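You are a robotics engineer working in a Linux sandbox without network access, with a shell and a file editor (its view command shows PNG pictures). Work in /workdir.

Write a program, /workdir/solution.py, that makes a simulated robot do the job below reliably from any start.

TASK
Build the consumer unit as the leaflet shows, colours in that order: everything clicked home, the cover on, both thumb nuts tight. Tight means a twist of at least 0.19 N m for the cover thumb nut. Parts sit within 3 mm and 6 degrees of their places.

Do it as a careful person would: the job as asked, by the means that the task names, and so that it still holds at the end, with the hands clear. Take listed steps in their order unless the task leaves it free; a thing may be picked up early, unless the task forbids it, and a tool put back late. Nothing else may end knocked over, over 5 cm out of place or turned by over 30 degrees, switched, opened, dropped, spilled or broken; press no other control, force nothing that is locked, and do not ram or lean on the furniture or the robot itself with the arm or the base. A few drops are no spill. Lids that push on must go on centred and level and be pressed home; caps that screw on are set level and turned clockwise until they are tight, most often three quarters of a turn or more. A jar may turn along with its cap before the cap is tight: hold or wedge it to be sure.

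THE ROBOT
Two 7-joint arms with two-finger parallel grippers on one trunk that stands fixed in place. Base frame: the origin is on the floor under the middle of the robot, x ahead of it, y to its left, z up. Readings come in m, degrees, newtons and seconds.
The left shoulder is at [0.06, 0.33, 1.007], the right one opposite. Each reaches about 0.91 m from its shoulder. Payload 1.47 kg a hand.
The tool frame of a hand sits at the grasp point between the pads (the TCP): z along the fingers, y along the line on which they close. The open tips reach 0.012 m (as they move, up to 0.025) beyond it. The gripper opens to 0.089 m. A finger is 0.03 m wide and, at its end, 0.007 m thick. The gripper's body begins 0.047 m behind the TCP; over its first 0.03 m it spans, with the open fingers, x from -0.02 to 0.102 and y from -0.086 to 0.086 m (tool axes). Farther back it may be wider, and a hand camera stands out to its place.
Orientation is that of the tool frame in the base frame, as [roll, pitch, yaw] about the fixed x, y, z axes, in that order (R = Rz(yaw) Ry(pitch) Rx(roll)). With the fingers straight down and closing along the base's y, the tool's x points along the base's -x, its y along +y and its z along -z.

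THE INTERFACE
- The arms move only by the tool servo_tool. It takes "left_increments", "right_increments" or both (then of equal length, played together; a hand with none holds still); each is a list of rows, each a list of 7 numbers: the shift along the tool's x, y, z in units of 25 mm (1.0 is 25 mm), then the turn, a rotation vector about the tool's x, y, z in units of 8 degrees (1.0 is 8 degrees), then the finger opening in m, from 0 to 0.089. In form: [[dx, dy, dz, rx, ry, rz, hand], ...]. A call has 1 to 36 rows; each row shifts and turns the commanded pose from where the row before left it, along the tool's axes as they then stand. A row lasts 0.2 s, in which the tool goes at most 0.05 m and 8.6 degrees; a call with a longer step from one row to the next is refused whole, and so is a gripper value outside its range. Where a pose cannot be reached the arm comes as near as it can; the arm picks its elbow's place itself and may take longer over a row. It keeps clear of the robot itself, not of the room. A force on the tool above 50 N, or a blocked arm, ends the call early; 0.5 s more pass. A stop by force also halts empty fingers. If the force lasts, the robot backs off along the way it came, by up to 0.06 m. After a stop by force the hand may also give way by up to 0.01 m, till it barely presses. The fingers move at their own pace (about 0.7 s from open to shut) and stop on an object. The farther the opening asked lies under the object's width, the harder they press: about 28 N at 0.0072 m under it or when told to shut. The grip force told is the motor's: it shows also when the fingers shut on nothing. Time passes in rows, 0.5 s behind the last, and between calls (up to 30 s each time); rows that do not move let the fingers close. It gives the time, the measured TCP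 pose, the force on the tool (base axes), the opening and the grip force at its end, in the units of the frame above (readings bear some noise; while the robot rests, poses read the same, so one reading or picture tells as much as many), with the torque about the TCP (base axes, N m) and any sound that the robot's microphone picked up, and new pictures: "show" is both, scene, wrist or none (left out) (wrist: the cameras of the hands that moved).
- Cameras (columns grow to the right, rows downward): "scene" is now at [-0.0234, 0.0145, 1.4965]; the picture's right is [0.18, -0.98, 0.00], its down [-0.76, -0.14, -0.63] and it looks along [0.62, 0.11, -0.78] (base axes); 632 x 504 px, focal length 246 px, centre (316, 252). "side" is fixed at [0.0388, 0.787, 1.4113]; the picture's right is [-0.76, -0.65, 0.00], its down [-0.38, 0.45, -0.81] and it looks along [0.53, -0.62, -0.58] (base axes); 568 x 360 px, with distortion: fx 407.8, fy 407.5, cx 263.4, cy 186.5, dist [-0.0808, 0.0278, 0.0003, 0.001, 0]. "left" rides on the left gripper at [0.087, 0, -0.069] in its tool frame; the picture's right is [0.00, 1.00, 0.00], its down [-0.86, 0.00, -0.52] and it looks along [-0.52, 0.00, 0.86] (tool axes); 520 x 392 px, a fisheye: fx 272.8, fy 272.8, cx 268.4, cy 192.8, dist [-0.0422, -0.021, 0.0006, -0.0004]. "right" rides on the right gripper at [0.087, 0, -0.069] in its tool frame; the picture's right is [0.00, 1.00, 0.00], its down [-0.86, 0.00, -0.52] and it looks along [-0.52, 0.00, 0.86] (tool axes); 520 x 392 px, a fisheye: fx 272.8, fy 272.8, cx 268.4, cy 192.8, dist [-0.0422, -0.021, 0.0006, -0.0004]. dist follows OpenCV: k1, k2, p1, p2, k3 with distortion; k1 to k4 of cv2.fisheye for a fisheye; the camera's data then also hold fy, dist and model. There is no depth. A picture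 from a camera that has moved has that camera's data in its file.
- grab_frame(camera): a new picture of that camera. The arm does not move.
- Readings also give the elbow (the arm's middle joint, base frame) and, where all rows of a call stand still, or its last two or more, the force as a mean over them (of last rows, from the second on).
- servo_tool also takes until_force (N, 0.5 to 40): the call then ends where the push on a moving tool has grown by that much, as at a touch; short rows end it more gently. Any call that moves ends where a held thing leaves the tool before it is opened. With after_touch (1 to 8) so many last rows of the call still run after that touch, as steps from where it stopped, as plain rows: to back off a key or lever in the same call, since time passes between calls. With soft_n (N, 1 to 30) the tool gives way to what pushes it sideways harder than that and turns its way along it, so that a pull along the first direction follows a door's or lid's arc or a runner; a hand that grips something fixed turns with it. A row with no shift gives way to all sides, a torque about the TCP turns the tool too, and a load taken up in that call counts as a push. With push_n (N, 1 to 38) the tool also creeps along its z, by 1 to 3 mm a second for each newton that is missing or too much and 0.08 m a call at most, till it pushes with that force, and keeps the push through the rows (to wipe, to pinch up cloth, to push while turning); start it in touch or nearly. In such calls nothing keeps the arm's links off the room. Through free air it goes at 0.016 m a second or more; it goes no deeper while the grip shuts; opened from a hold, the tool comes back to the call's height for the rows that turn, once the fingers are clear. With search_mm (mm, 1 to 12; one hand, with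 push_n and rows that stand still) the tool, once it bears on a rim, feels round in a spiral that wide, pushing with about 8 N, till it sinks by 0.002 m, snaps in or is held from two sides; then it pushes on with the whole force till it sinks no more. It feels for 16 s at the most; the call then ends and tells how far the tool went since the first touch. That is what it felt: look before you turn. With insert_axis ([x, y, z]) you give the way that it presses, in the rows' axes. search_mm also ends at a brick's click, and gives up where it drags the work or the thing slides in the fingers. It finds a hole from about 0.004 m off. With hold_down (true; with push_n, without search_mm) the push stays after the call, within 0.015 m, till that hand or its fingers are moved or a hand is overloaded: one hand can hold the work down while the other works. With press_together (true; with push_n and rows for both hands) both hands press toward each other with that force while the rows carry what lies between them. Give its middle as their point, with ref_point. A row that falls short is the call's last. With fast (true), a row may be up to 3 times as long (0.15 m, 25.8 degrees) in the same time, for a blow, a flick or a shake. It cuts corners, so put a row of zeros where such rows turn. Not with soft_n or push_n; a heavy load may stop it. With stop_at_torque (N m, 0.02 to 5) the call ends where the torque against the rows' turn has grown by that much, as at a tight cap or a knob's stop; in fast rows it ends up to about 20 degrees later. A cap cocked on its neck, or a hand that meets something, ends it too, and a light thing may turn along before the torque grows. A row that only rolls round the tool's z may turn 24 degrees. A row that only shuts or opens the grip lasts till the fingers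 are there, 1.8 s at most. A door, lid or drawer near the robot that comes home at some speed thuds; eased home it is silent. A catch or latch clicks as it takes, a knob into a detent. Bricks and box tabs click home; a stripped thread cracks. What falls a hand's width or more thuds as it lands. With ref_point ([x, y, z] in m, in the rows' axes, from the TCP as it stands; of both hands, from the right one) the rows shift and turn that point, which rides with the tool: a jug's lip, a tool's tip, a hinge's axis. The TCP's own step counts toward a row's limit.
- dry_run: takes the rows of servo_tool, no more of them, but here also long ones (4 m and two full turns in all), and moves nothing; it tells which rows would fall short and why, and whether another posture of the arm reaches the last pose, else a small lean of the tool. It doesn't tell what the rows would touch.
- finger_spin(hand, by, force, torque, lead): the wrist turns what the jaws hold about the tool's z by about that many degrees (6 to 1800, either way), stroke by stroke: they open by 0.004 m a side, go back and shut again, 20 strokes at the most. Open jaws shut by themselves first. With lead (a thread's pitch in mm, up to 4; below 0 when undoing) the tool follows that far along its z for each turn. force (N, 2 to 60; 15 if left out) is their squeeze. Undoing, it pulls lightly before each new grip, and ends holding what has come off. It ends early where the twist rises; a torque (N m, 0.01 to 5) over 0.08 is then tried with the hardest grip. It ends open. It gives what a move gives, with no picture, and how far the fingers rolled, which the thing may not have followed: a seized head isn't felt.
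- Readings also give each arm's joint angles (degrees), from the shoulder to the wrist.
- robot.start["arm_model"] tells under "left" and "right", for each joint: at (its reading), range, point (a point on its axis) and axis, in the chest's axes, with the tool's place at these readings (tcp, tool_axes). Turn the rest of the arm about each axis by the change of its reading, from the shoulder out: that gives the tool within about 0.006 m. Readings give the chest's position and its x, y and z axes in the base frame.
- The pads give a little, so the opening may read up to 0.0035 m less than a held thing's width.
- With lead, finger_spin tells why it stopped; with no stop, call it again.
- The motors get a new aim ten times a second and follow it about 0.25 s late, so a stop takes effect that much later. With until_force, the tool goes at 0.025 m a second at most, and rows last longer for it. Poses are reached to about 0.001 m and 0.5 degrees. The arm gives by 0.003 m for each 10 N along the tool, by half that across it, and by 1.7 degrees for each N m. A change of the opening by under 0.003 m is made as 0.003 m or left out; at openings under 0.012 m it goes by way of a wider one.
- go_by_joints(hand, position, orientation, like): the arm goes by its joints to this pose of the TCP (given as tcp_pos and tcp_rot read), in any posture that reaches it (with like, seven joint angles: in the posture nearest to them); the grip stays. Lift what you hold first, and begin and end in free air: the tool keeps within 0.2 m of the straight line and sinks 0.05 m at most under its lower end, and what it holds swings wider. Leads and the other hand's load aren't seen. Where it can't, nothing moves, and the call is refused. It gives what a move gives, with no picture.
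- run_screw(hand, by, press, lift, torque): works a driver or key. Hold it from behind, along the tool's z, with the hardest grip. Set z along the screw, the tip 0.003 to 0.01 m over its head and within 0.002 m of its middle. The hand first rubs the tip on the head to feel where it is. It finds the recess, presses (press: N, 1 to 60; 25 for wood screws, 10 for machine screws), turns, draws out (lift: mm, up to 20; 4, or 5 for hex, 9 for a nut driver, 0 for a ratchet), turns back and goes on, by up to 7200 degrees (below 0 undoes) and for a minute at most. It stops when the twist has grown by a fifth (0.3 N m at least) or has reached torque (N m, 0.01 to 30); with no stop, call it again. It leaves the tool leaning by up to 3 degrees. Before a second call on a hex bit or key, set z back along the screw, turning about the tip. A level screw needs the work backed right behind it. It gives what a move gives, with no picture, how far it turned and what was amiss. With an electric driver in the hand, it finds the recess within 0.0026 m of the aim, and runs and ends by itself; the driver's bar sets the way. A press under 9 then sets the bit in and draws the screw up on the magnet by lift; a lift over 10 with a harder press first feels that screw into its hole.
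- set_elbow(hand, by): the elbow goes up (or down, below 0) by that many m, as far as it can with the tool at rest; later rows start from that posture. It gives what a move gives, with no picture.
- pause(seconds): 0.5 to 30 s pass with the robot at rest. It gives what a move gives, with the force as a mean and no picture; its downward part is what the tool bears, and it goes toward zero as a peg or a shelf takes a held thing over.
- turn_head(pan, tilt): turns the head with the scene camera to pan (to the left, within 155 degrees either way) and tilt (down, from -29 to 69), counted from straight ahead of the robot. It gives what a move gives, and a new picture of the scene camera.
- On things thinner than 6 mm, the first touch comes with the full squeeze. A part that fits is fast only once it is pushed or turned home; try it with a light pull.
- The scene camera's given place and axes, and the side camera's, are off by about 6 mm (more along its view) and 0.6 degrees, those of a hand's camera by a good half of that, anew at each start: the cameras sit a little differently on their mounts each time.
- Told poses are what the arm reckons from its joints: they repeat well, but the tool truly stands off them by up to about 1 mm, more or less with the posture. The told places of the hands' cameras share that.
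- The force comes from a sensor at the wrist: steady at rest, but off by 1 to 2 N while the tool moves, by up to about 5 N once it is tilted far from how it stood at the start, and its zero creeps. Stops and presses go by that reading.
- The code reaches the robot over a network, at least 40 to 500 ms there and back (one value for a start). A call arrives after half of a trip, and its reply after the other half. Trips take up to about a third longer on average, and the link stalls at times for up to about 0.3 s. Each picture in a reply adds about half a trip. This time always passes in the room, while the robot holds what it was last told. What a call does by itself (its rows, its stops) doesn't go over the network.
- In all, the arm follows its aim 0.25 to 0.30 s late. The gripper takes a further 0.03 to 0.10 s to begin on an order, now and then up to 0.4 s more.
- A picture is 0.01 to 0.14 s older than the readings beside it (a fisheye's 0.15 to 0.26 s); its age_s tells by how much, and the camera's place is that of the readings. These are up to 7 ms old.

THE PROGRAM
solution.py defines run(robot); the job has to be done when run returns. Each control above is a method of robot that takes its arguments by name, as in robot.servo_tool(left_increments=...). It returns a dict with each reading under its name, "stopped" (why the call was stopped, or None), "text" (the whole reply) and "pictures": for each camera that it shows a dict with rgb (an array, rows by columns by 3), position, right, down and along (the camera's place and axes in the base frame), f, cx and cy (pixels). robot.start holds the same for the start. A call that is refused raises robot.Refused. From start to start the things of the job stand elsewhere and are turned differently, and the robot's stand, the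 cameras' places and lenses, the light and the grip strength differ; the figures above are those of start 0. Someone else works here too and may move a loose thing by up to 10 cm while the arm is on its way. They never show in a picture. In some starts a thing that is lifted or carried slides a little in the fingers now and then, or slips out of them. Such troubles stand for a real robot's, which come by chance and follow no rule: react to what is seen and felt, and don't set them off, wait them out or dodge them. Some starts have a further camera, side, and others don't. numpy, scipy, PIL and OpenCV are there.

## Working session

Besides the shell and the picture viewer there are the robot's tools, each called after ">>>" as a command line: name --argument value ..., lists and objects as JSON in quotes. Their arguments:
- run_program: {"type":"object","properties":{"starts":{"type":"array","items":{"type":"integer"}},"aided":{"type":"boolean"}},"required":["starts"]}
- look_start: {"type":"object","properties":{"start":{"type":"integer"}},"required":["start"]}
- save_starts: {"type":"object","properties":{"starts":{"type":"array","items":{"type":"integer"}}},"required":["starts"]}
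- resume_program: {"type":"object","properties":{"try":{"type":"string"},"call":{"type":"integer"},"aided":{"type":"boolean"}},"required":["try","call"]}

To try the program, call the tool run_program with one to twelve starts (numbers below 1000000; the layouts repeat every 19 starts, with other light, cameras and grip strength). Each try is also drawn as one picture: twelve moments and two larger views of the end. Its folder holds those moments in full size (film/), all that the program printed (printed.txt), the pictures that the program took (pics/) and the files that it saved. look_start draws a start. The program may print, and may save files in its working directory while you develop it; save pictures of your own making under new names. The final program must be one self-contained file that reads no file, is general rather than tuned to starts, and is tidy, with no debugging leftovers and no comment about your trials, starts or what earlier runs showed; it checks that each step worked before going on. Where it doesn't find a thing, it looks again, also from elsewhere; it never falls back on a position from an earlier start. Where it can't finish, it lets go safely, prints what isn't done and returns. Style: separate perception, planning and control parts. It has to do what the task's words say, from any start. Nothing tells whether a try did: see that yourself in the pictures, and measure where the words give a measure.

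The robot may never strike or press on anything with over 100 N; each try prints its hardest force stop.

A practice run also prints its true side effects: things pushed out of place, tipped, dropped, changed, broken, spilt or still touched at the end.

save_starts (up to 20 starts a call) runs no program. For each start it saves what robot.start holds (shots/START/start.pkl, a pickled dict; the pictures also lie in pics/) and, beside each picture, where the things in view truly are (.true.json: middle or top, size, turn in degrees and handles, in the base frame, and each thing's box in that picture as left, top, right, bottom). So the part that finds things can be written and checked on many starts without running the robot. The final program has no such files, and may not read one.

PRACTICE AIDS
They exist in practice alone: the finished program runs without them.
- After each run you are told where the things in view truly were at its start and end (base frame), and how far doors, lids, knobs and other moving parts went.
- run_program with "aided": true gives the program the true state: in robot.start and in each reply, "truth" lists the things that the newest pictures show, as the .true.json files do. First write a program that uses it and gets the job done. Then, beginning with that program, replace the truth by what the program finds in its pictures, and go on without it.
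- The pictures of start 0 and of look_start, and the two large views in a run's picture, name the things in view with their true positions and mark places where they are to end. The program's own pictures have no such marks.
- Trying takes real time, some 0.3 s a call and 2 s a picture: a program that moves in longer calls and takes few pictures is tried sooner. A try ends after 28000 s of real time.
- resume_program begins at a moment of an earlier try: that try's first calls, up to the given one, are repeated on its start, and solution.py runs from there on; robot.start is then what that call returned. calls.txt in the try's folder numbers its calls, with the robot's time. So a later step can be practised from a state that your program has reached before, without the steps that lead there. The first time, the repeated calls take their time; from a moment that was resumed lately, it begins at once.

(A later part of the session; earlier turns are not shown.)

```bash
cd /workdir && cat src/i_job.py
```

```text
# ======================================================================================================
# The job
# ======================================================================================================

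SURVEY = {'left': ((510, 470), (740, 420), (740, 140), (510, 270), (510, 70)),
          'right': ((510, -430), (740, -380), (740, -140), (510, -250), (510, -70))}
TALLEST_PART, STEPS_PER_PART = 84.0, 14
ROOM_FOR_THE_LOST = Kind('room for a part that may have fallen on the unit', Shape([box(160, 110, (0, 125), WHITE)]))


def viewpoint(side, target, distance, yaw=0.0, tilt=0.0):
    """The tool pose from which the camera looks at a point, or the nearest one within reach."""
    tool = turn(Z, yaw) @ turn(Y, tilt) @ turn(X, 180)
    return within_reach(side, shift(*target - carry(tool @ CAMERA_ON_TOOL, distance * Z)[0]) @ tool, margin=10)


class Assembly:
    """Builds the unit, one step of the leaflet after the other. One hand works at a time; the other is parked."""

    def __init__(self, robot):
        readings = robot.pause(seconds=0.5)
        self.hands = {side: Hand(robot, side, readings) for side in SHOULDERS}
        self.scene = Scene()
        self.hand = None    # the hand at work
        self.held = None    # the step for which it has closed on a part

    # ------------------------------------------------------------------------------ moving about

    def airspace(self, opening=0, over_all=False):
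        """The free air for the working hand with what it holds, also once its fingers are at another opening."""
        scene, held = self.scene, self.held
        load = [*hand_points(round(max(self.hand.opening, 0))), *hand_points(round(opening))]
        things = scene.known(held and held.part)
        if held:
            load.append(carry(invert(held.grasp.tool), held.part.kind.shape.edge_samples(8)[0]))
        if scene.lost:
            things.append(Thing(ROOM_FOR_THE_LOST, scene.base.pose))
        floor = scene.level + TALLEST_PART * over_all
        return Airspace(self.hand.side, Relief(things, scene.table), floor, np.vstack(load))

    def fly(self, tool, airspace):
        """Takes the working hand through the air to a pose, by way of its parking place if need be."""
        hand = self.hand
        flight = airspace.flight(hand.joints, hand.aim, tool)
        if flight is None:
            parking = PARKING[hand.side]
            if tool is parking or not airspace.flight(Posture(hand.side, parking).joints(), parking, tool):
                raise Trouble('there is no way through the air')
            self.fly(parking, airspace)
            return self.fly(tool, airspace)
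        up, joints, down = flight
        hand.move(up, stride=25)
        hand.swing(down[0], joints)
        hand.move(down[1:])

    def use(self, side):
        if self.hand is not self.hands[side]:
            self.park()
            self.hand = self.hands[side]
        return self.hand

    def park(self):
        if self.hand is not None:
            self.fly(PARKING[self.hand.side], self.airspace(over_all=True))
            self.hand = None

    # ------------------------------------------------------------------------------ looking

    def photograph(self, side, tools):
        """Views from as many of some poses as the hand can get to."""
        hand, shots = self.use(side), []
        for tool in tools:
            with contextlib.suppress(Trouble):
                airspace = self.airspace(over_all=True)
                self.fly(airspace.above(tool), airspace)
                if hand.opening > 0:
                    hand.set_fingers(0)
                shots.append(hand.snap())
        hand.camera = hand.camera or Camera([picture for picture, _ in shots])
        return [View(hand.camera, *shot) for shot in shots]

    def overview(self, side, spots, yaw=0.0):
        targets = [np.array([*spot, self.scene.level]) for spot in spots]
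        return self.photograph(side, [viewpoint(side, target, 330, yaw, -31 * (yaw == 0)) for target in targets])

    def circle(self, side, target, distance):
        """Views of a point from four sides."""
        bearing = np.degrees(np.arctan2(*(target - SHOULDERS[side])[1::-1]))
        yaws = bearing + np.array([-125, -50, 50, 125])
        return self.photograph(side, [viewpoint(side, target, distance, yaw) for yaw in yaws])

    def survey(self):
        """Looks at the whole table, and at the base from all round."""
        scene, views = self.scene, []
        for side, hand in self.hands.items():
            hand.swing(PARKING[side], Posture(side, PARKING[side]).joints())
        for side in SURVEY:
            views += self.overview(side, SURVEY[side])
        if not scene.find_base(views):
            raise Trouble('the base is not to be seen')
        for side in reversed(SURVEY):
            views += self.circle(side, scene.base.pose[:3, 3], 270)
        if not scene.calibrate(views):
            raise Trouble('the base does not look as it should')
        scene.find_missing(views)

    def look_closely(self, part, views, area, last):
        """Finds a part that may have fallen, first roughly in some views and then from close by."""
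        scene = self.scene
        rough = Thing(part.kind, scene.find_fallen(part, views, area, last))
        side = min(SHOULDERS, key=lambda side: abs(rough.centre[1] - SHOULDERS[side][1])
                   + 200 * (self.hands[side] is not self.hand))
        views = self.circle(side, rough.centre, 200 + part.kind.shape.radius / 2) + best_views(views, rough.centre, 2)
        slack = 50 + part.kind.shape.radius
        scene.find_fallen(part, views, rough.centre[:2] + np.array([[-slack], [slack]]), rough.pose)

    def find_again(self, thing):
        """Looks for a thing: round where it was last, then all over the table, then from other sides."""
        scene, views = self.scene, []
        last = scene.lost.setdefault(thing, scene.base.pose)
        spots = sorted(((side, spot) for side in SURVEY for spot in SURVEY[side]),
                       key=lambda item: np.linalg.norm(item[1] - last[:2, 3]))
        for batch, yaw, area in ((spots[:3], 0, last[:2, 3] + [[-170], [170]]), (spots[3:], 0, WORK_AREA),
                                 (spots, 70, WORK_AREA), (spots, -70, WORK_AREA)):
            if thing.pose is not None:
                break
            for side in sorted({side for side, _ in batch}, key=lambda side: self.hands[side] is not self.hand):
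                views += self.overview(side, [spot for owner, spot in batch if owner == side], yaw)
            scene.forget_gone(views)
            scene.find_missing(views, area)
            self.look_closely(thing, views[-10:], area, last)
        del scene.lost[thing]

    # ------------------------------------------------------------------------------ one step

    def take(self, step):
        """Looks at a part from close by and takes it. Returns False if things no longer lie as planned."""
        scene, part, grasp, hand = self.scene, step.part, step.grasp, self.use(step.side)
        before, opening = part.pose, opening_for(grasp.width)
        lookout = self.airspace(opening).above(step.source @ grasp.tool @ shift(z=-HOVER))
        self.fly(lookout, self.airspace(opening, over_all=apart(hand.aim, lookout)[0] > 150))
        hand.set_fingers(opening)
        scene.check(hand.look(), part)
        if scene.lost or max(apart(before, part.pose)) > 4:
            return False
        tool, airspace = part.pose @ invert(before) @ step.source @ grasp.tool, self.airspace(opening)
        ready = tool @ shift(z=-step.run_up)
        self.fly(airspace.above(ready), airspace)
        self.held = step
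        pick_up(hand, [*airspace.way_down(hand.aim, ready), tool], grasp.width)
        return True

    def carry_to(self, tool):
        """Carries the held part to above a pose of the tool, and returns the free air."""
        airspace = self.airspace()
        self.fly(airspace.above(tool), airspace)
        if not self.hand.holds(self.held.grasp.width):
            raise Trouble('the part has slipped out of the fingers')
        return airspace

    def let_go(self, pose):
        self.hand.set_fingers(opening_for(self.held.grasp.width))
        self.held.part.pose, self.held = pose, None

    def put_down(self, pose, slack=22):
        """Sets the held part down, and returns whether it touched at the right height.

        If it touches too early, it has slid in the fingers or, beyond some slack, met something.
        """
        part, tool = self.held.part, pose @ self.held.grasp.tool
        airspace = self.carry_to(tool)
        early = set_down(self.hand, airspace.way_down(self.hand.aim, raised(tool, 6)))
        if early > slack:
            raise Trouble('something lies where the part was to be set down')
        self.let_go(pose)
        return early < 4

    def install(self, step):
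        scene, hand, kind, fitting = self.scene, self.hand, step.part.kind, step.part.kind.fitting
        place = invert(scene.base.pose) @ step.target
        airspace = self.carry_to(step.target @ step.grasp.tool)
        view = hand.look()
        grip = scene.track_in_hand(step.part, view, step.grasp)
        scene.track_base(view)
        goal = scene.base.pose @ place
        seat = goal @ grip
        entry = shift(*fitting.sidestep * scene.base.pose[:3, 0]) @ raised(seat, fitting.entry)
        way_down = airspace.way_down(hand.aim, entry)
        hand.move(way_down[:1] * 2)
        if hand.feel(way_down, 6):
            raise Trouble('the part met something above its place')
        tries, home = plan_tries(fitting, scene.base.pose, seat), True
        if kind is COVER:
            lower_over(hand, seat, fitting, tries)
        elif kind is NUT:
            Screwing(hand, seat, goal[:2, 3], step.grasp.width).run(tries)
        else:
            home = click_home(hand, seat, fitting, tries)
        if not (home or fitting.steady):
            raise Trouble('the part does not click home')
        self.let_go(goal)
        if not (home or self.press_on(step.part) or self.press_on(step.part)):
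            raise Trouble('the part does not click home when it is pressed')
        if kind is COVER and not scene.confirm(self.circle(hand.side, step.part.centre, 270), step.part):
            raise Trouble('the cover does not lie flat on the base')
        step.part.fitted = True

    def press_on(self, part):
        """Presses on a part that stands in its seat, and returns whether it clicked."""
        side, tool = plan_press(part, self.scene.base.pose, self.hand.side)
        hand, airspace = self.use(side), self.airspace(part.kind.fitting.straddle)
        self.fly(airspace.above(tool), airspace)
        hand.set_fingers(part.kind.fitting.straddle)
        return press_home(hand, tool)

    def drag(self, part, choice):
        """Draws a part that cannot be taken towards the open. Returns whether there was a way to."""
        plan = plan_drag(self.scene, part, choice)
        if plan is not None:
            side, tool, pull = plan
            hand, airspace = self.use(side), self.airspace(over_all=True)
            self.fly(airspace.above(tool), airspace)
            hand.set_fingers(0)
            self.scene.lose(part)
            draw_along(hand, airspace.way_down(hand.aim, tool), pull)
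        return plan is not None

    def unlatched(self):
        """How many of the fitted parts have been heard to come loose, and not to click home again."""
        clicking = [part for part in self.scene.parts if part.fitted and part.kind.fitting.top]
        return max(len(clicking) - sum(hand.snaps - hand.pops for hand in self.hands.values()), 0)

    def secure(self, place, unlatched):
        """Presses on the row of parts, the nearest to a place first, while more than so many are unlatched."""
        row = [part for part in self.scene.parts if part.fitted and part.kind in (*MODULES, BLANK)]
        for part in sorted(row, key=lambda part: apart(part.pose, self.scene.base.pose @ place)[0]):
            if self.unlatched() > unlatched:
                with contextlib.suppress(Trouble):
                    self.press_on(part)

    def empty_hand(self):
        """After trouble: puts a part that is still held back where it came from, and has it looked for."""
        step, hand = self.held, self.hand
        if step is not None:
            if hand.holds(step.grasp.width):
                self.put_down(step.source, slack=np.inf)
            else:
                self.let_go(step.source if hand.opening > step.grasp.width else hand.pose @ invert(step.grasp.tool))
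                airspace = self.airspace()
                hand.move(airspace.climb(hand.aim, airspace.above(hand.aim)[2, 3])[1:])
            self.scene.lose(step.part)

    # ------------------------------------------------------------------------------ the whole

    def fit(self, kind, place):
        """Brings one part of a kind to a place in the base, in as many steps as that takes."""
        scene, banned = self.scene, []
        for attempt in range(STEPS_PER_PART):
            step = None
            try:
                self.empty_hand()
                while scene.lost:
                    self.find_again(next(iter(scene.lost)))
                if all(part.pose is None for part in scene.loose(kind)):
                    self.find_again(scene.loose(kind)[0])
                step = choose_step(scene, kind, scene.base.pose @ place, banned)
                if step is None:
                    if not any(self.drag(part, attempt) for part in scene.due(kind)):
                        break
                elif self.take(step):
                    if step.final:
                        return self.install(step)
                    if not (self.put_down(step.target) and Thing(step.part.kind, step.source).lies_flat(scene.level)):
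                        scene.lose(step.part)
            except Trouble:
                if step is not None:
                    banned.append(step.source @ step.grasp.tool)
        raise Trouble(f'the {kind.name} could not be brought to its place')

    def build(self):
        if self.scene.table is None:
            self.survey()
        for kind, place in BUILD[len(BUILD) - len(self.scene.loose()):]:
            unlatched = self.unlatched()
            self.fit(kind, place)
            self.secure(place, unlatched)

    def stand_back(self):
        for action in (self.empty_hand, self.empty_hand, self.park):
            with contextlib.suppress(Trouble):
                action()


def run(robot):
    assembly = Assembly(robot)
    try:
        assembly.build()
    except Trouble as trouble:
        print(f'Stopped, as {trouble}. Not fitted:', ', '.join(part.kind.name for part in assembly.scene.loose()))
    assembly.stand_back()
    if assembly.unlatched():
        print(f'{assembly.unlatched()} of the fitted parts came loose and were not heard to click home again.')
```

```bash
cd /workdir && cat src/a_geometry.py src/b_parts.py
```

```text
"""Assembles a consumer unit with a two-armed robot.

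The file has five parts: geometry and part models, perception, planning, control, and the job itself.
Lengths are in millimetres, angles in degrees and poses are 4 x 4 matrices in the robot's base frame.
"""
import contextlib
import itertools
import re
from dataclasses import dataclass
from functools import lru_cache

import cv2
import numpy as np
from scipy.spatial.transform import Rotation

# ======================================================================================================
# Geometry
# ======================================================================================================

X, Y, Z = np.eye(3)


def shift(x=0.0, y=0.0, z=0.0):
    pose = np.eye(4)
    pose[:3, 3] = x, y, z
    return pose


def turn(axis, degrees=1.0):
    pose = np.eye(4)
    pose[:3, :3] = Rotation.from_rotvec(np.asarray(axis, float) * degrees, degrees=True).as_matrix()
    return pose


def nudge(values):
    """The pose given by a shift (first three values) and a rotation vector (last three)."""
    return shift(*values[:3]) @ turn(values[3:])


def pose_from(position, axes):
    """A pose from a position and nearly orthogonal axes (columns)."""
    u, _, vt = np.linalg.svd(axes)
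    pose = shift(*position)
    pose[:3, :3] = u @ vt
    return pose


def invert(pose):
    return np.linalg.inv(pose)


def carry(pose, points):
    """Points given in the frame of a pose, in the frame that the pose is given in."""
    return points @ np.swapaxes(pose[..., :3, :3], -1, -2) + pose[..., None, :3, 3]


def dot(a, b):
    return np.einsum('...i,...i', a, b)


def unit(vectors):
    return vectors / (np.linalg.norm(vectors, axis=-1, keepdims=True) + 1e-12)


def rotation_vector(pose):
    return Rotation.from_matrix(pose[..., :3, :3]).as_rotvec(degrees=True)


def apart(a, b):
    """Distance and angle between two poses."""
    between = invert(a) @ b
    return np.linalg.norm(between[:3, 3]), np.linalg.norm(rotation_vector(between))


def difference(poses, pose, lever):
    """How much each of some poses differs from one pose, with turns counted at the end of a lever."""
    return np.linalg.norm((poses - pose)[:, :3] * [lever, lever, lever, 1], axis=(1, 2))


def raised(pose, height):
    return shift(z=height) @ pose


def spun(pose, degrees):
    """A pose turned about the vertical through its own origin."""
    return shift(*pose[:3, 3]) @ turn(Z, degrees) @ shift(*-pose[:3, 3]) @ pose


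def in_batches(function, items, size):
    """A function of a long array, worked out piece by piece to spare memory."""
    return np.concatenate([function(items[first:first + size]) for first in range(0, max(len(items), 1), size)])


def grid(*axes):
    return np.stack(np.meshgrid(*axes, indexing='ij'), -1).reshape(-1, len(axes))


class Solid:
    """A convex solid of one colour between two parallel polygons with matching corners."""

    def __init__(self, lower, upper, colour):
        self.lower, self.upper, self.colour = np.array(lower, float), np.array(upper, float), colour
        self.corners = np.vstack([self.lower, self.upper])
        self.centre = self.corners.mean(0)
        self.radius = np.linalg.norm(self.corners - self.centre, axis=1).max()
        rim = np.roll(self.lower, -1, 0) - self.lower
        cap = np.cross(rim[0], rim[1])
        normals = unit(np.vstack([np.cross(rim, self.upper - self.lower), cap, cap]))
        anchors = np.vstack([self.lower, self.lower[0], self.upper[0]])
        self.normals = normals * np.sign(((anchors - self.centre) * normals).sum(1))[:, None]
        self.offsets = (self.normals * anchors).sum(1)

    def moved(self, pose):
        return Solid(carry(pose, self.lower), carry(pose, self.upper), self.colour)

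    def edges(self):
        pairs = [(ring, np.roll(ring, -1, 0)) for ring in (self.lower, self.upper)] + [(self.lower, self.upper)]
        return [edge for starts, ends in pairs for edge in zip(starts, ends)]

    def contains(self, points, margin=0.0):
        return (points @ self.normals.T < self.offsets + margin).all(-1)

    def cast(self, origins, rays):
        """Distance along each ray to the solid (infinite where it misses) and the normal there."""
        speed = self.normals @ rays.T
        speed[np.abs(speed) < 1e-9] = 1e-9
        reach = (self.offsets[:, None] - self.normals @ np.atleast_2d(origins).T) / speed
        entering = np.where(speed < 0, reach, -np.inf)
        entry, leave = entering.max(0), np.where(speed > 0, reach, np.inf).min(0)
        return np.where((entry < leave) & (entry > 0), entry, np.inf), self.normals[entering.argmax(0)]


def box(xs, ys, zs, colour):
    """A box from its three ranges; a single number stands for the range from minus that to plus that."""
    (x0, x1), (y0, y1) = ((-r, r) if np.isscalar(r) else r for r in (xs, ys))
    return Solid(*([(x0, y0, z), (x1, y0, z), (x1, y1, z), (x0, y1, z)] for z in zs), colour)


def drum(radii, zs, colour, at=(0, 0)):
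    """An upright cylinder, or a cone's frustum if two radii are given."""
    angles = np.arange(16) * np.pi / 8
    circle = np.c_[np.cos(angles), np.sin(angles)] * 1.013
    rings = [np.c_[circle * r + at, np.full(16, z)] for r, z in zip(np.broadcast_to(radii, 2), zs)]
    return Solid(*rings, colour)


def frame_of(outer, inner, zs, colour):
    """Four boxes round a rectangular opening; both rectangles are given as (x0, x1, y0, y1)."""
    (x0, x1, y0, y1), (u0, u1, v0, v1) = outer, inner
    return [box((x0, x1), (y0, v0), zs, colour), box((x0, x1), (v1, y1), zs, colour),
            box((x0, u0), (y0, y1), zs, colour), box((u1, x1), (y0, y1), zs, colour)]


class Shape:
    """A union of solids."""

    def __init__(self, solids):
        self.solids = solids
        self.corners = np.vstack([solid.corners for solid in solids])
        self.centre = (self.corners.min(0) + self.corners.max(0)) / 2
        self.radius = np.linalg.norm(self.corners - self.centre, axis=1).max()

    @lru_cache(maxsize=None)
    def edge_samples(self, spacing):
        """Points on the edges and the edges' directions there."""
        points, directions = [], []
        for start, end in (edge for solid in self.solids for edge in solid.edges()):
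            length = np.linalg.norm(end - start)
            if length > 0.8:
                count = max(1, round(length / spacing))
                points.append(start + np.outer((np.arange(count) + 0.5) / count, end - start))
                directions.append(np.tile((end - start) / length, (count, 1)))
        return np.vstack(points), np.vstack(directions)

    def contains(self, points, margin=0.0):
        return np.any([solid.contains(points, margin) for solid in self.solids], 0)

    def cast(self, origin, rays):
        """Distance, colour and normal of the first surface on each ray from one origin."""
        depth, colour, normal = np.full(len(rays), np.inf), np.zeros(len(rays), int), np.zeros((len(rays), 3))
        near = rays_towards(self, origin, rays)
        near_rays = rays[near]
        for solid in self.solids if len(near) else ():
            aimed = near[rays_towards(solid, origin, near_rays)]
            distance, facing = solid.cast(origin, rays[aimed])
            first = distance < depth[aimed] - 1e-6
            hit = aimed[first]
            depth[hit], colour[hit], normal[hit] = distance[first], solid.colour, facing[first]
        return depth, colour, normal


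def rays_towards(body, origin, rays):
    """Indices of the rays that meet a body's bounding sphere."""
    offset = body.centre - origin
    beyond = offset @ offset - body.radius ** 2
    return np.flatnonzero(rays @ offset > np.sqrt(beyond)) if beyond > 0 else np.arange(len(rays))


# ======================================================================================================
# Part models. Each has its origin in the middle of its underside. Seen from the robot, the fitted unit
# has x to the right and y away.
# ======================================================================================================

(TABLE, WHITE, GREY, DARK, BLACK, SHADOW, RED, ORANGE, BRASS, YELLOW, LIME, GREEN, BLUE, PURPLE,
 COPPER, SCREWS, NAVY, OLIVE) = range(18)

WAY_PITCH, RAIL_Y, FLOOR_Z, COVER_TOP = 18.0, -12.0, 7.6, 68.5
GROMMET_Z, BAR_Z, MODULE_Z, COVER_Z, BLANK_Z = 0.8, 7.6, 14.5, 26.4, 60.5
SHOULDER_Z, NOSE_Z, NOSE_Y = 49.5, 67.5, 22.4
GROMMET_HOLES = (-30.0, -75.0), (40.0, -75.0)
NEUTRAL_SEAT, EARTH_SEAT = (-78.0, 62.0), (28.0, 62.0)
STUDS = (-120.0, -72.0), (120.0, 66.0)
STUD_TOP = 78.5
YAWS = np.arange(0, 360, 15)


def base_shape():
    solids = [box(145, 95, (0, FLOOR_Z), WHITE), *frame_of((-145, 145, -95, 95), (-142, 142, -92, 92), (0, 26), WHITE),
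              box(117.3, (-29.5, 5.5), (FLOOR_Z, 18.5), GREY), box(115, (-20.8, -11.2), (18.5, 19), COPPER)]
    for side in (-1, 1):
        solids += [box(sorted((117.3 * side, 123.8 * side)), (-32, 8), (FLOOR_Z, 31), GREY),
                   box(sorted((145 * side, 163 * side)), 14, (0, 3), GREY)]
    for x, y in (NEUTRAL_SEAT, EARTH_SEAT):
        solids += frame_of((x - 43, x + 43, y - 10.4, y + 10.4), (x - 40.2, x + 40.2, y - 7.5, y + 7.5),
                           (FLOOR_Z, 13), WHITE)
    for stud in STUDS:
        solids += [drum(6, (FLOOR_Z, 65.5), WHITE, stud), drum(2, (65.5, STUD_TOP), BRASS, stud)]
    return Shape(solids + [drum(9.6, (FLOOR_Z, FLOOR_Z + 0.1), SHADOW, hole) for hole in GROMMET_HOLES])


def cover_shape():
    outline = (-145, 145, -95, 95)
    return Shape(frame_of(outline, (-117.3, 117.3, -34.7, 11.2), (39, 42), WHITE)
                 + frame_of(outline, (-142, 142, -92, 92), (0, 42), WHITE)
                 + [drum(3, (42, 42.1), SHADOW, stud) for stud in STUDS])


def module_shape(width, colour, toggle):
    half = width / 2
    solids = [box(half, 41, (5.5, SHOULDER_Z), WHITE), box(half, (17.7, 41), (0, SHOULDER_Z), WHITE),
              box(half, (-41, -17.7), (0, SHOULDER_Z), WHITE), box(half - 0.3, NOSE_Y, (SHOULDER_Z, NOSE_Z), colour),
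              box(half - 1.3, (8.3, 18.3), (NOSE_Z, NOSE_Z + 0.1), WHITE)]
    if toggle:
        return Shape(solids + [box(half - 2.8, (-14.5, -7.5), (NOSE_Z, 77), BLACK)])
    return Shape(solids + [box(6, (-14.5, -7.5), (NOSE_Z, NOSE_Z + 0.1), GREEN)])


def bar_shape(colour, shaded, distant=False):
    """A terminal bar. From a distance its screws blend with the brass."""
    screws = [drum(2.1, (23.7, 25.3), SCREWS, (x, 0)) for x in np.arange(-31.5, 32, 9)]
    return Shape([box(40, 7, (0, 15.8), colour), box(40, 7, (15.8, 15.9), shaded), box(37, 4.2, (15.9, 23.7), BRASS),
                  *([box(37, 4.2, (23.7, 23.8), SCREWS)] if distant else screws)])


def grommet_shape():
    return Shape([drum(9.3, (0, 7), BLACK), drum(13.5, (7, 15.5), BLACK), drum((13.5, 7), (15.5, 22), BLACK)])


def nut_shape():
    return Shape([drum(7, (0, 4), BRASS), drum(12.4, (4, 13.7), BRASS), drum(2.4, (13.7, 13.8), SHADOW)])


def blank_shape():
    return Shape([box(8.45, 22.7, (0, 9), GREY), box(8.6, 25.7, (9, 10.9), GREY), box(6.75, 13.8, (11.4, 19.6), GREY)])


def leaflet_shape():
    """The leaflet's stand, a leaning board on a floor flap, with the origin in the middle of its front edge."""
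    edges = [[(-210, y, z), (210, y, z), (210, y + 4, z), (-210, y + 4, z)] for y, z in ((0, 0), (141, 265))]
    return Shape([Solid(*edges, WHITE), box(210, (0, 195), (0, 2), WHITE)])


def finger_reach(opening):
    """How far the fingertips reach beyond the grasp point; the fingers swing on 55 mm links."""
    return np.sqrt(55 ** 2 - (opening / 2 - 8) ** 2) - 29.1


@lru_cache(maxsize=64)
def finger_shape(opening, margin=0.0):
    """Both fingers with their links, in the tool frame."""
    tip, half, solids = finger_reach(opening), opening / 2, []
    for side in (-1, 1):
        def across(inner, outer):
            return sorted((side * (inner - margin), side * (outer + margin)))
        solids += [box(15 + margin, across(half, half + 7), (tip - 14 - margin, tip + margin), BLACK),
                   box(16 + margin, across(half, half + 12.5), (tip - 42, tip - 14 + margin), BLACK)]
        rings = [[(x * (17 + margin), y, z) for x, y in zip((-1, 1, 1, -1), np.repeat(across(half, half + out), 2))]
                 for z, out in ((tip - 53, 49), (tip - 36, 16))]
        solids += [Solid(*rings, BLACK), box(17 + margin, across(min(half, 20), half + 49), (-70, tip - 53), BLACK)]
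    return Shape(solids)


@dataclass(eq=False)
class Hold:
    """Two opposite faces that the pads can take, given as the box between them and the axis across them."""
    axis: int
    low: tuple
    high: tuple
    final: bool = False     # whether the part may be fitted by it
    cost: float = 0.0


@dataclass(eq=False)
class Fitting:
    """How a part goes to its place. Heights count from that place."""
    entry: float            # the height at which it is still free
    mouth: float            # the height at which a light push leaves it at the most if it has found the way in
    push: float             # that push, in newtons
    rings: tuple            # how far from the first try the next ones lie
    twists: tuple = (0,)    # the turns about the fingers with which each is tried
    bias: float = 0.0       # how far in y it is aimed from its place, to the side from which it slides in
    sidestep: float = 0.0   # how far it keeps from its neighbour on the left on its way down to the entry
    overhang: float = 0.0   # how far it reaches out from the fingers, if that is far
    top: float = None       # the height of the face on which it can be pressed; None if it does not click home
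    straddle: float = 0.0   # the fingers' opening for pressing on that face
    steady: bool = False    # whether it may be let go before it has clicked


@dataclass(eq=False)
class Kind:
    """What is known of a sort of part beforehand."""
    name: str
    shape: Shape
    holds: tuple = ()
    fitting: Fitting = None
    symmetry: int = 360         # the turn about its own z that leaves it the same; 0 if it is round
    tilts: tuple = ()           # the turns from upright into the other ways in which it is laid out
    falls: tuple = ()           # the turns into the ways in which it lies only after a fall
    spare_holds: tuple = ()     # further holds, for when it lies awry
    distant: Shape = None       # how it looks from a distance, if not like its shape

    def __post_init__(self):
        self.rests = []
        for tilt in (np.eye(4), *self.tilts, *self.falls):
            x, y, _ = carry(tilt, self.shape.centre)[0] * (tilt[2, 2] < 0.5)
            self.rests.append(shift(-x, -y, -carry(tilt, self.shape.corners)[:, 2].min()) @ tilt)


@dataclass(eq=False)
class Thing:
    """A part, or the leaflet, and where it is believed to be."""
    kind: Kind
    pose: np.ndarray = None
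    fitted: bool = False

    def cast(self, origin, rays):
        local = invert(self.pose)
        return self.kind.shape.cast(local[:3, :3] @ origin + local[:3, 3], rays @ local[:3, :3].T)

    @property
    def centre(self):
        return carry(self.pose, self.kind.shape.centre)[0]

    @property
    def rest(self):
        """The index of the rest of its kind that it lies in."""
        return int(np.argmax([rest[2, :3] @ self.pose[2, :3] for rest in self.kind.rests]))

    def lies_flat(self, level):
        """Whether it is in one of its rests on the table."""
        return np.allclose(self.pose[2], self.kind.rests[self.rest][2] + [0, 0, 0, level], atol=0.02)


def alike(kind, pose):
    """The poses in which a part looks the same as at this one."""
    return np.array([pose @ turn(Z, yaw) for yaw in (range(0, 360, kind.symmetry) if kind.symmetry else YAWS)])


class Relief:
    """The heights of some things as seen from above, and of the walls round the table if it is given."""
    CORNER, SIZE = np.array([100.0, -900.0]), np.array([1100.0, 1800.0])
    BACK_WALL, SIDE_WALL_GAP = 980.0, 85.0

    def __init__(self, things, table=None):
        self.slabs, self.maps = [], {}
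        for solid, pose in ((solid, thing.pose) for thing in things for solid in thing.kind.shape.solids):
            lower, upper = carry(pose, solid.lower), carry(pose, solid.upper)
            shares = np.linspace(0, 1, 2 + int(np.linalg.norm(upper[0] - lower[0]) / 50) ** 2)
            rings = [lower + share * (upper - lower) for share in shares]
            self.slabs += [np.vstack(pair) for pair in zip(rings, rings[1:])]
        if table is not None:
            walls = ((self.BACK_WALL, 1200), 900), ((100, 1200), (-900, table[:, 1].min() - self.SIDE_WALL_GAP))
            self.slabs += [box(*ranges, (0, 1500), TABLE).corners for ranges in walls]
        self.slabs.sort(key=lambda slab: slab[:, 2].max())

    def heights(self, points, margin):
        """The greatest height within a margin round each point; zero where there is nothing."""
        cell = max(0.5, margin / 6)
        if margin not in self.maps:
            image = np.zeros((self.SIZE / cell).astype(int)[::-1], np.float32)
            for slab in self.slabs:
                hull = cv2.convexHull(((slab[:, :2] - self.CORNER) / cell * 16 - 8).astype(np.int32))
                cv2.fillConvexPoly(image, hull, slab[:, 2].max(), shift=4)
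                cv2.polylines(image, [hull], True, slab[:, 2].max(), max(1, round(2 * margin / cell) - 1), shift=4)
            self.maps[margin] = image
        image = self.maps[margin]
        columns, rows = (((points[..., i] - self.CORNER[i]) / cell).astype(int) for i in (0, 1))
        return image[rows.clip(0, len(image) - 1), columns.clip(0, image.shape[1] - 1)]

    def headroom(self, points, margin):
        """For each set of points, how far it could sink before it comes within a margin of anything."""
        return (points[..., 2] - self.heights(points, margin)).min(-1)

    def headroom_at(self, poses, points, margin):
        """The headroom of some points that are carried to each of some poses."""
        return in_batches(lambda some: self.headroom(carry(some, points), margin), poses, 100)


def module_kind(name, width, colour, toggle=True):
    half = width / 2
    holds = (Hold(1, (-half, -NOSE_Y, SHOULDER_Z), (half, NOSE_Y, NOSE_Z), final=True),
             Hold(1, (-half, -41, 15), (half, 41, SHOULDER_Z), cost=0.3),
             Hold(0, (-half, -22, 30), (half, 22, NOSE_Z), cost=0.3),
             Hold(2, (-half, 24, 0), (half, 41, SHOULDER_Z), cost=1.5),
             Hold(2, (-half, -41, 0), (half, -24, SHOULDER_Z), cost=1.5))
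    sides = tuple(Hold(0, (-half, y, 5), (half, y + 23, SHOULDER_Z), cost=1.0) for y in (-41, 18))
    fitting = Fitting(15, 6.0, 14, (1.2,), bias=-0.7, sidestep=2.5, top=NOSE_Z, straddle=34, steady=True)
    return Kind(name, module_shape(width, colour, toggle), holds, fitting,
                tilts=(turn(Y, 90), turn(Y, -90)), falls=(turn(X, 90), turn(X, -90)), spare_holds=sides)


def bar_kind(name, *colours):
    holds = (Hold(1, (-22, -7, 0), (22, 7, 16), final=True),
             Hold(0, (-40, -7, 0), (40, 7, 16), final=True, cost=0.5),
             Hold(2, (-22, -4.5, 0), (22, 4.5, 24.5)))
    spares = (Hold(1, (-37, -4.2, 17), (37, 4.2, 24), cost=1.0), Hold(0, (-37, -4.2, 17), (37, 4.2, 24), cost=1.0),
              *(Hold(1, (x, -7, 0), (x + 18, 7, 16), cost=1.0) for x in (-40, 22)),
              *(Hold(2, (x, -4.5, 0), (x + 15, 4.5, 24.5), cost=1.0) for x in (-37, 22)))
    return Kind(name, bar_shape(*colours), holds, Fitting(11, 4.4, 8, (1.5, 3.0), top=25.3, steady=True), 180,
                tilts=(turn(X, 90),), falls=(turn(X, 180),), spare_holds=spares, distant=bar_shape(*colours, True))


TUMBLED = (turn(Y, 90), turn(Y, 180))
BASE = Kind('base', base_shape())
LEAFLET = Kind('leaflet', leaflet_shape())
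COVER = Kind('cover', cover_shape(), (Hold(0, (117.3, -28, 12), (145, 8, 33), final=True),
                                      Hold(0, (-145, -28, 12), (-117.3, 8, 33)),
                                      Hold(1, (-16, -95, 12), (16, -34.7, 33))),
             Fitting(25, 9.0, 6, (1.3,), twists=(0, -0.3, 0.3), overhang=250))
MAIN_SWITCH = module_kind('main switch', 35.3, RED)
SURGE = module_kind('surge module', 17.6, ORANGE, toggle=False)
EARTH_LEAKAGE = module_kind('earth leakage module', 35.3, DARK)
PURPLE_BREAKER = module_kind('purple breaker', 17.6, PURPLE)
BLUE_BREAKER = module_kind('blue breaker', 17.6, BLUE)
YELLOW_BREAKER = module_kind('yellow breaker', 17.6, YELLOW)
GREEN_BREAKER = module_kind('green breaker', 17.6, GREEN)
NEUTRAL_BAR = bar_kind('neutral bar', BLUE, NAVY)
EARTH_BAR = bar_kind('earth bar', LIME, OLIVE)
GROMMET = Kind('cable grommet', grommet_shape(), (Hold(1, (-6, -13.4, 7), (6, 13.4, 15.5), final=True),),
               Fitting(12, 5.9, 14, (1.7, 3.4), top=22), 0, falls=TUMBLED,
               spare_holds=(Hold(2, (-5, -5, 0), (5, 5, 22), cost=1.0),))
NUT = Kind('thumb nut', nut_shape(), (Hold(1, (-6, -12, 4), (6, 12, 14), final=True),),
           Fitting(14, 7.5, 6, (1.0, 2.0)), 0, falls=TUMBLED,
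           spare_holds=(Hold(2, (-5, -5, 0), (5, 5, 13.7), cost=1.0),))
BLANK = Kind('blanking plate', blank_shape(), (Hold(1, (-6.75, -13.9, 11), (6.75, 13.9, 19.6), final=True),
                                               Hold(0, (-8.6, -20, 0), (8.6, 20, 11), cost=0.3),
                                               Hold(1, (-8.6, -25.7, 7), (8.6, 25.7, 11), cost=1.0)),
             Fitting(12, 4.5, 7, (1.2,), bias=0.3, sidestep=1.0, top=19.6), 180, falls=TUMBLED,
             spare_holds=(Hold(2, (-6.75, -13.8, 0), (6.75, 13.8, 19.6), cost=1.0),))
MODULES = (MAIN_SWITCH, SURGE, EARTH_LEAKAGE, PURPLE_BREAKER, BLUE_BREAKER, YELLOW_BREAKER, GREEN_BREAKER)


def way(number, height):
    return shift(WAY_PITCH * (number - 7), RAIL_Y, height)


# The leaflet's steps in their order: each part and its place in the frame of the base.
BUILD = (*((GROMMET, shift(*hole, GROMMET_Z)) for hole in GROMMET_HOLES),
         (NEUTRAL_BAR, shift(*NEUTRAL_SEAT, BAR_Z)), (EARTH_BAR, shift(*EARTH_SEAT, BAR_Z)),
         (MAIN_SWITCH, way(1.5, MODULE_Z)), (SURGE, way(3, MODULE_Z)), (EARTH_LEAKAGE, way(4.5, MODULE_Z)),
         (PURPLE_BREAKER, way(6, MODULE_Z)), (PURPLE_BREAKER, way(7, MODULE_Z)), (BLUE_BREAKER, way(8, MODULE_Z)),
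         (YELLOW_BREAKER, way(9, MODULE_Z)), (GREEN_BREAKER, way(10, MODULE_Z)), (GREEN_BREAKER, way(11, MODULE_Z)),
         (COVER, shift(z=COVER_Z)),
         *((NUT, shift(*stud, COVER_TOP)) for stud in STUDS),
         (BLANK, way(12, BLANK_Z)), (BLANK, way(13, BLANK_Z)))
```

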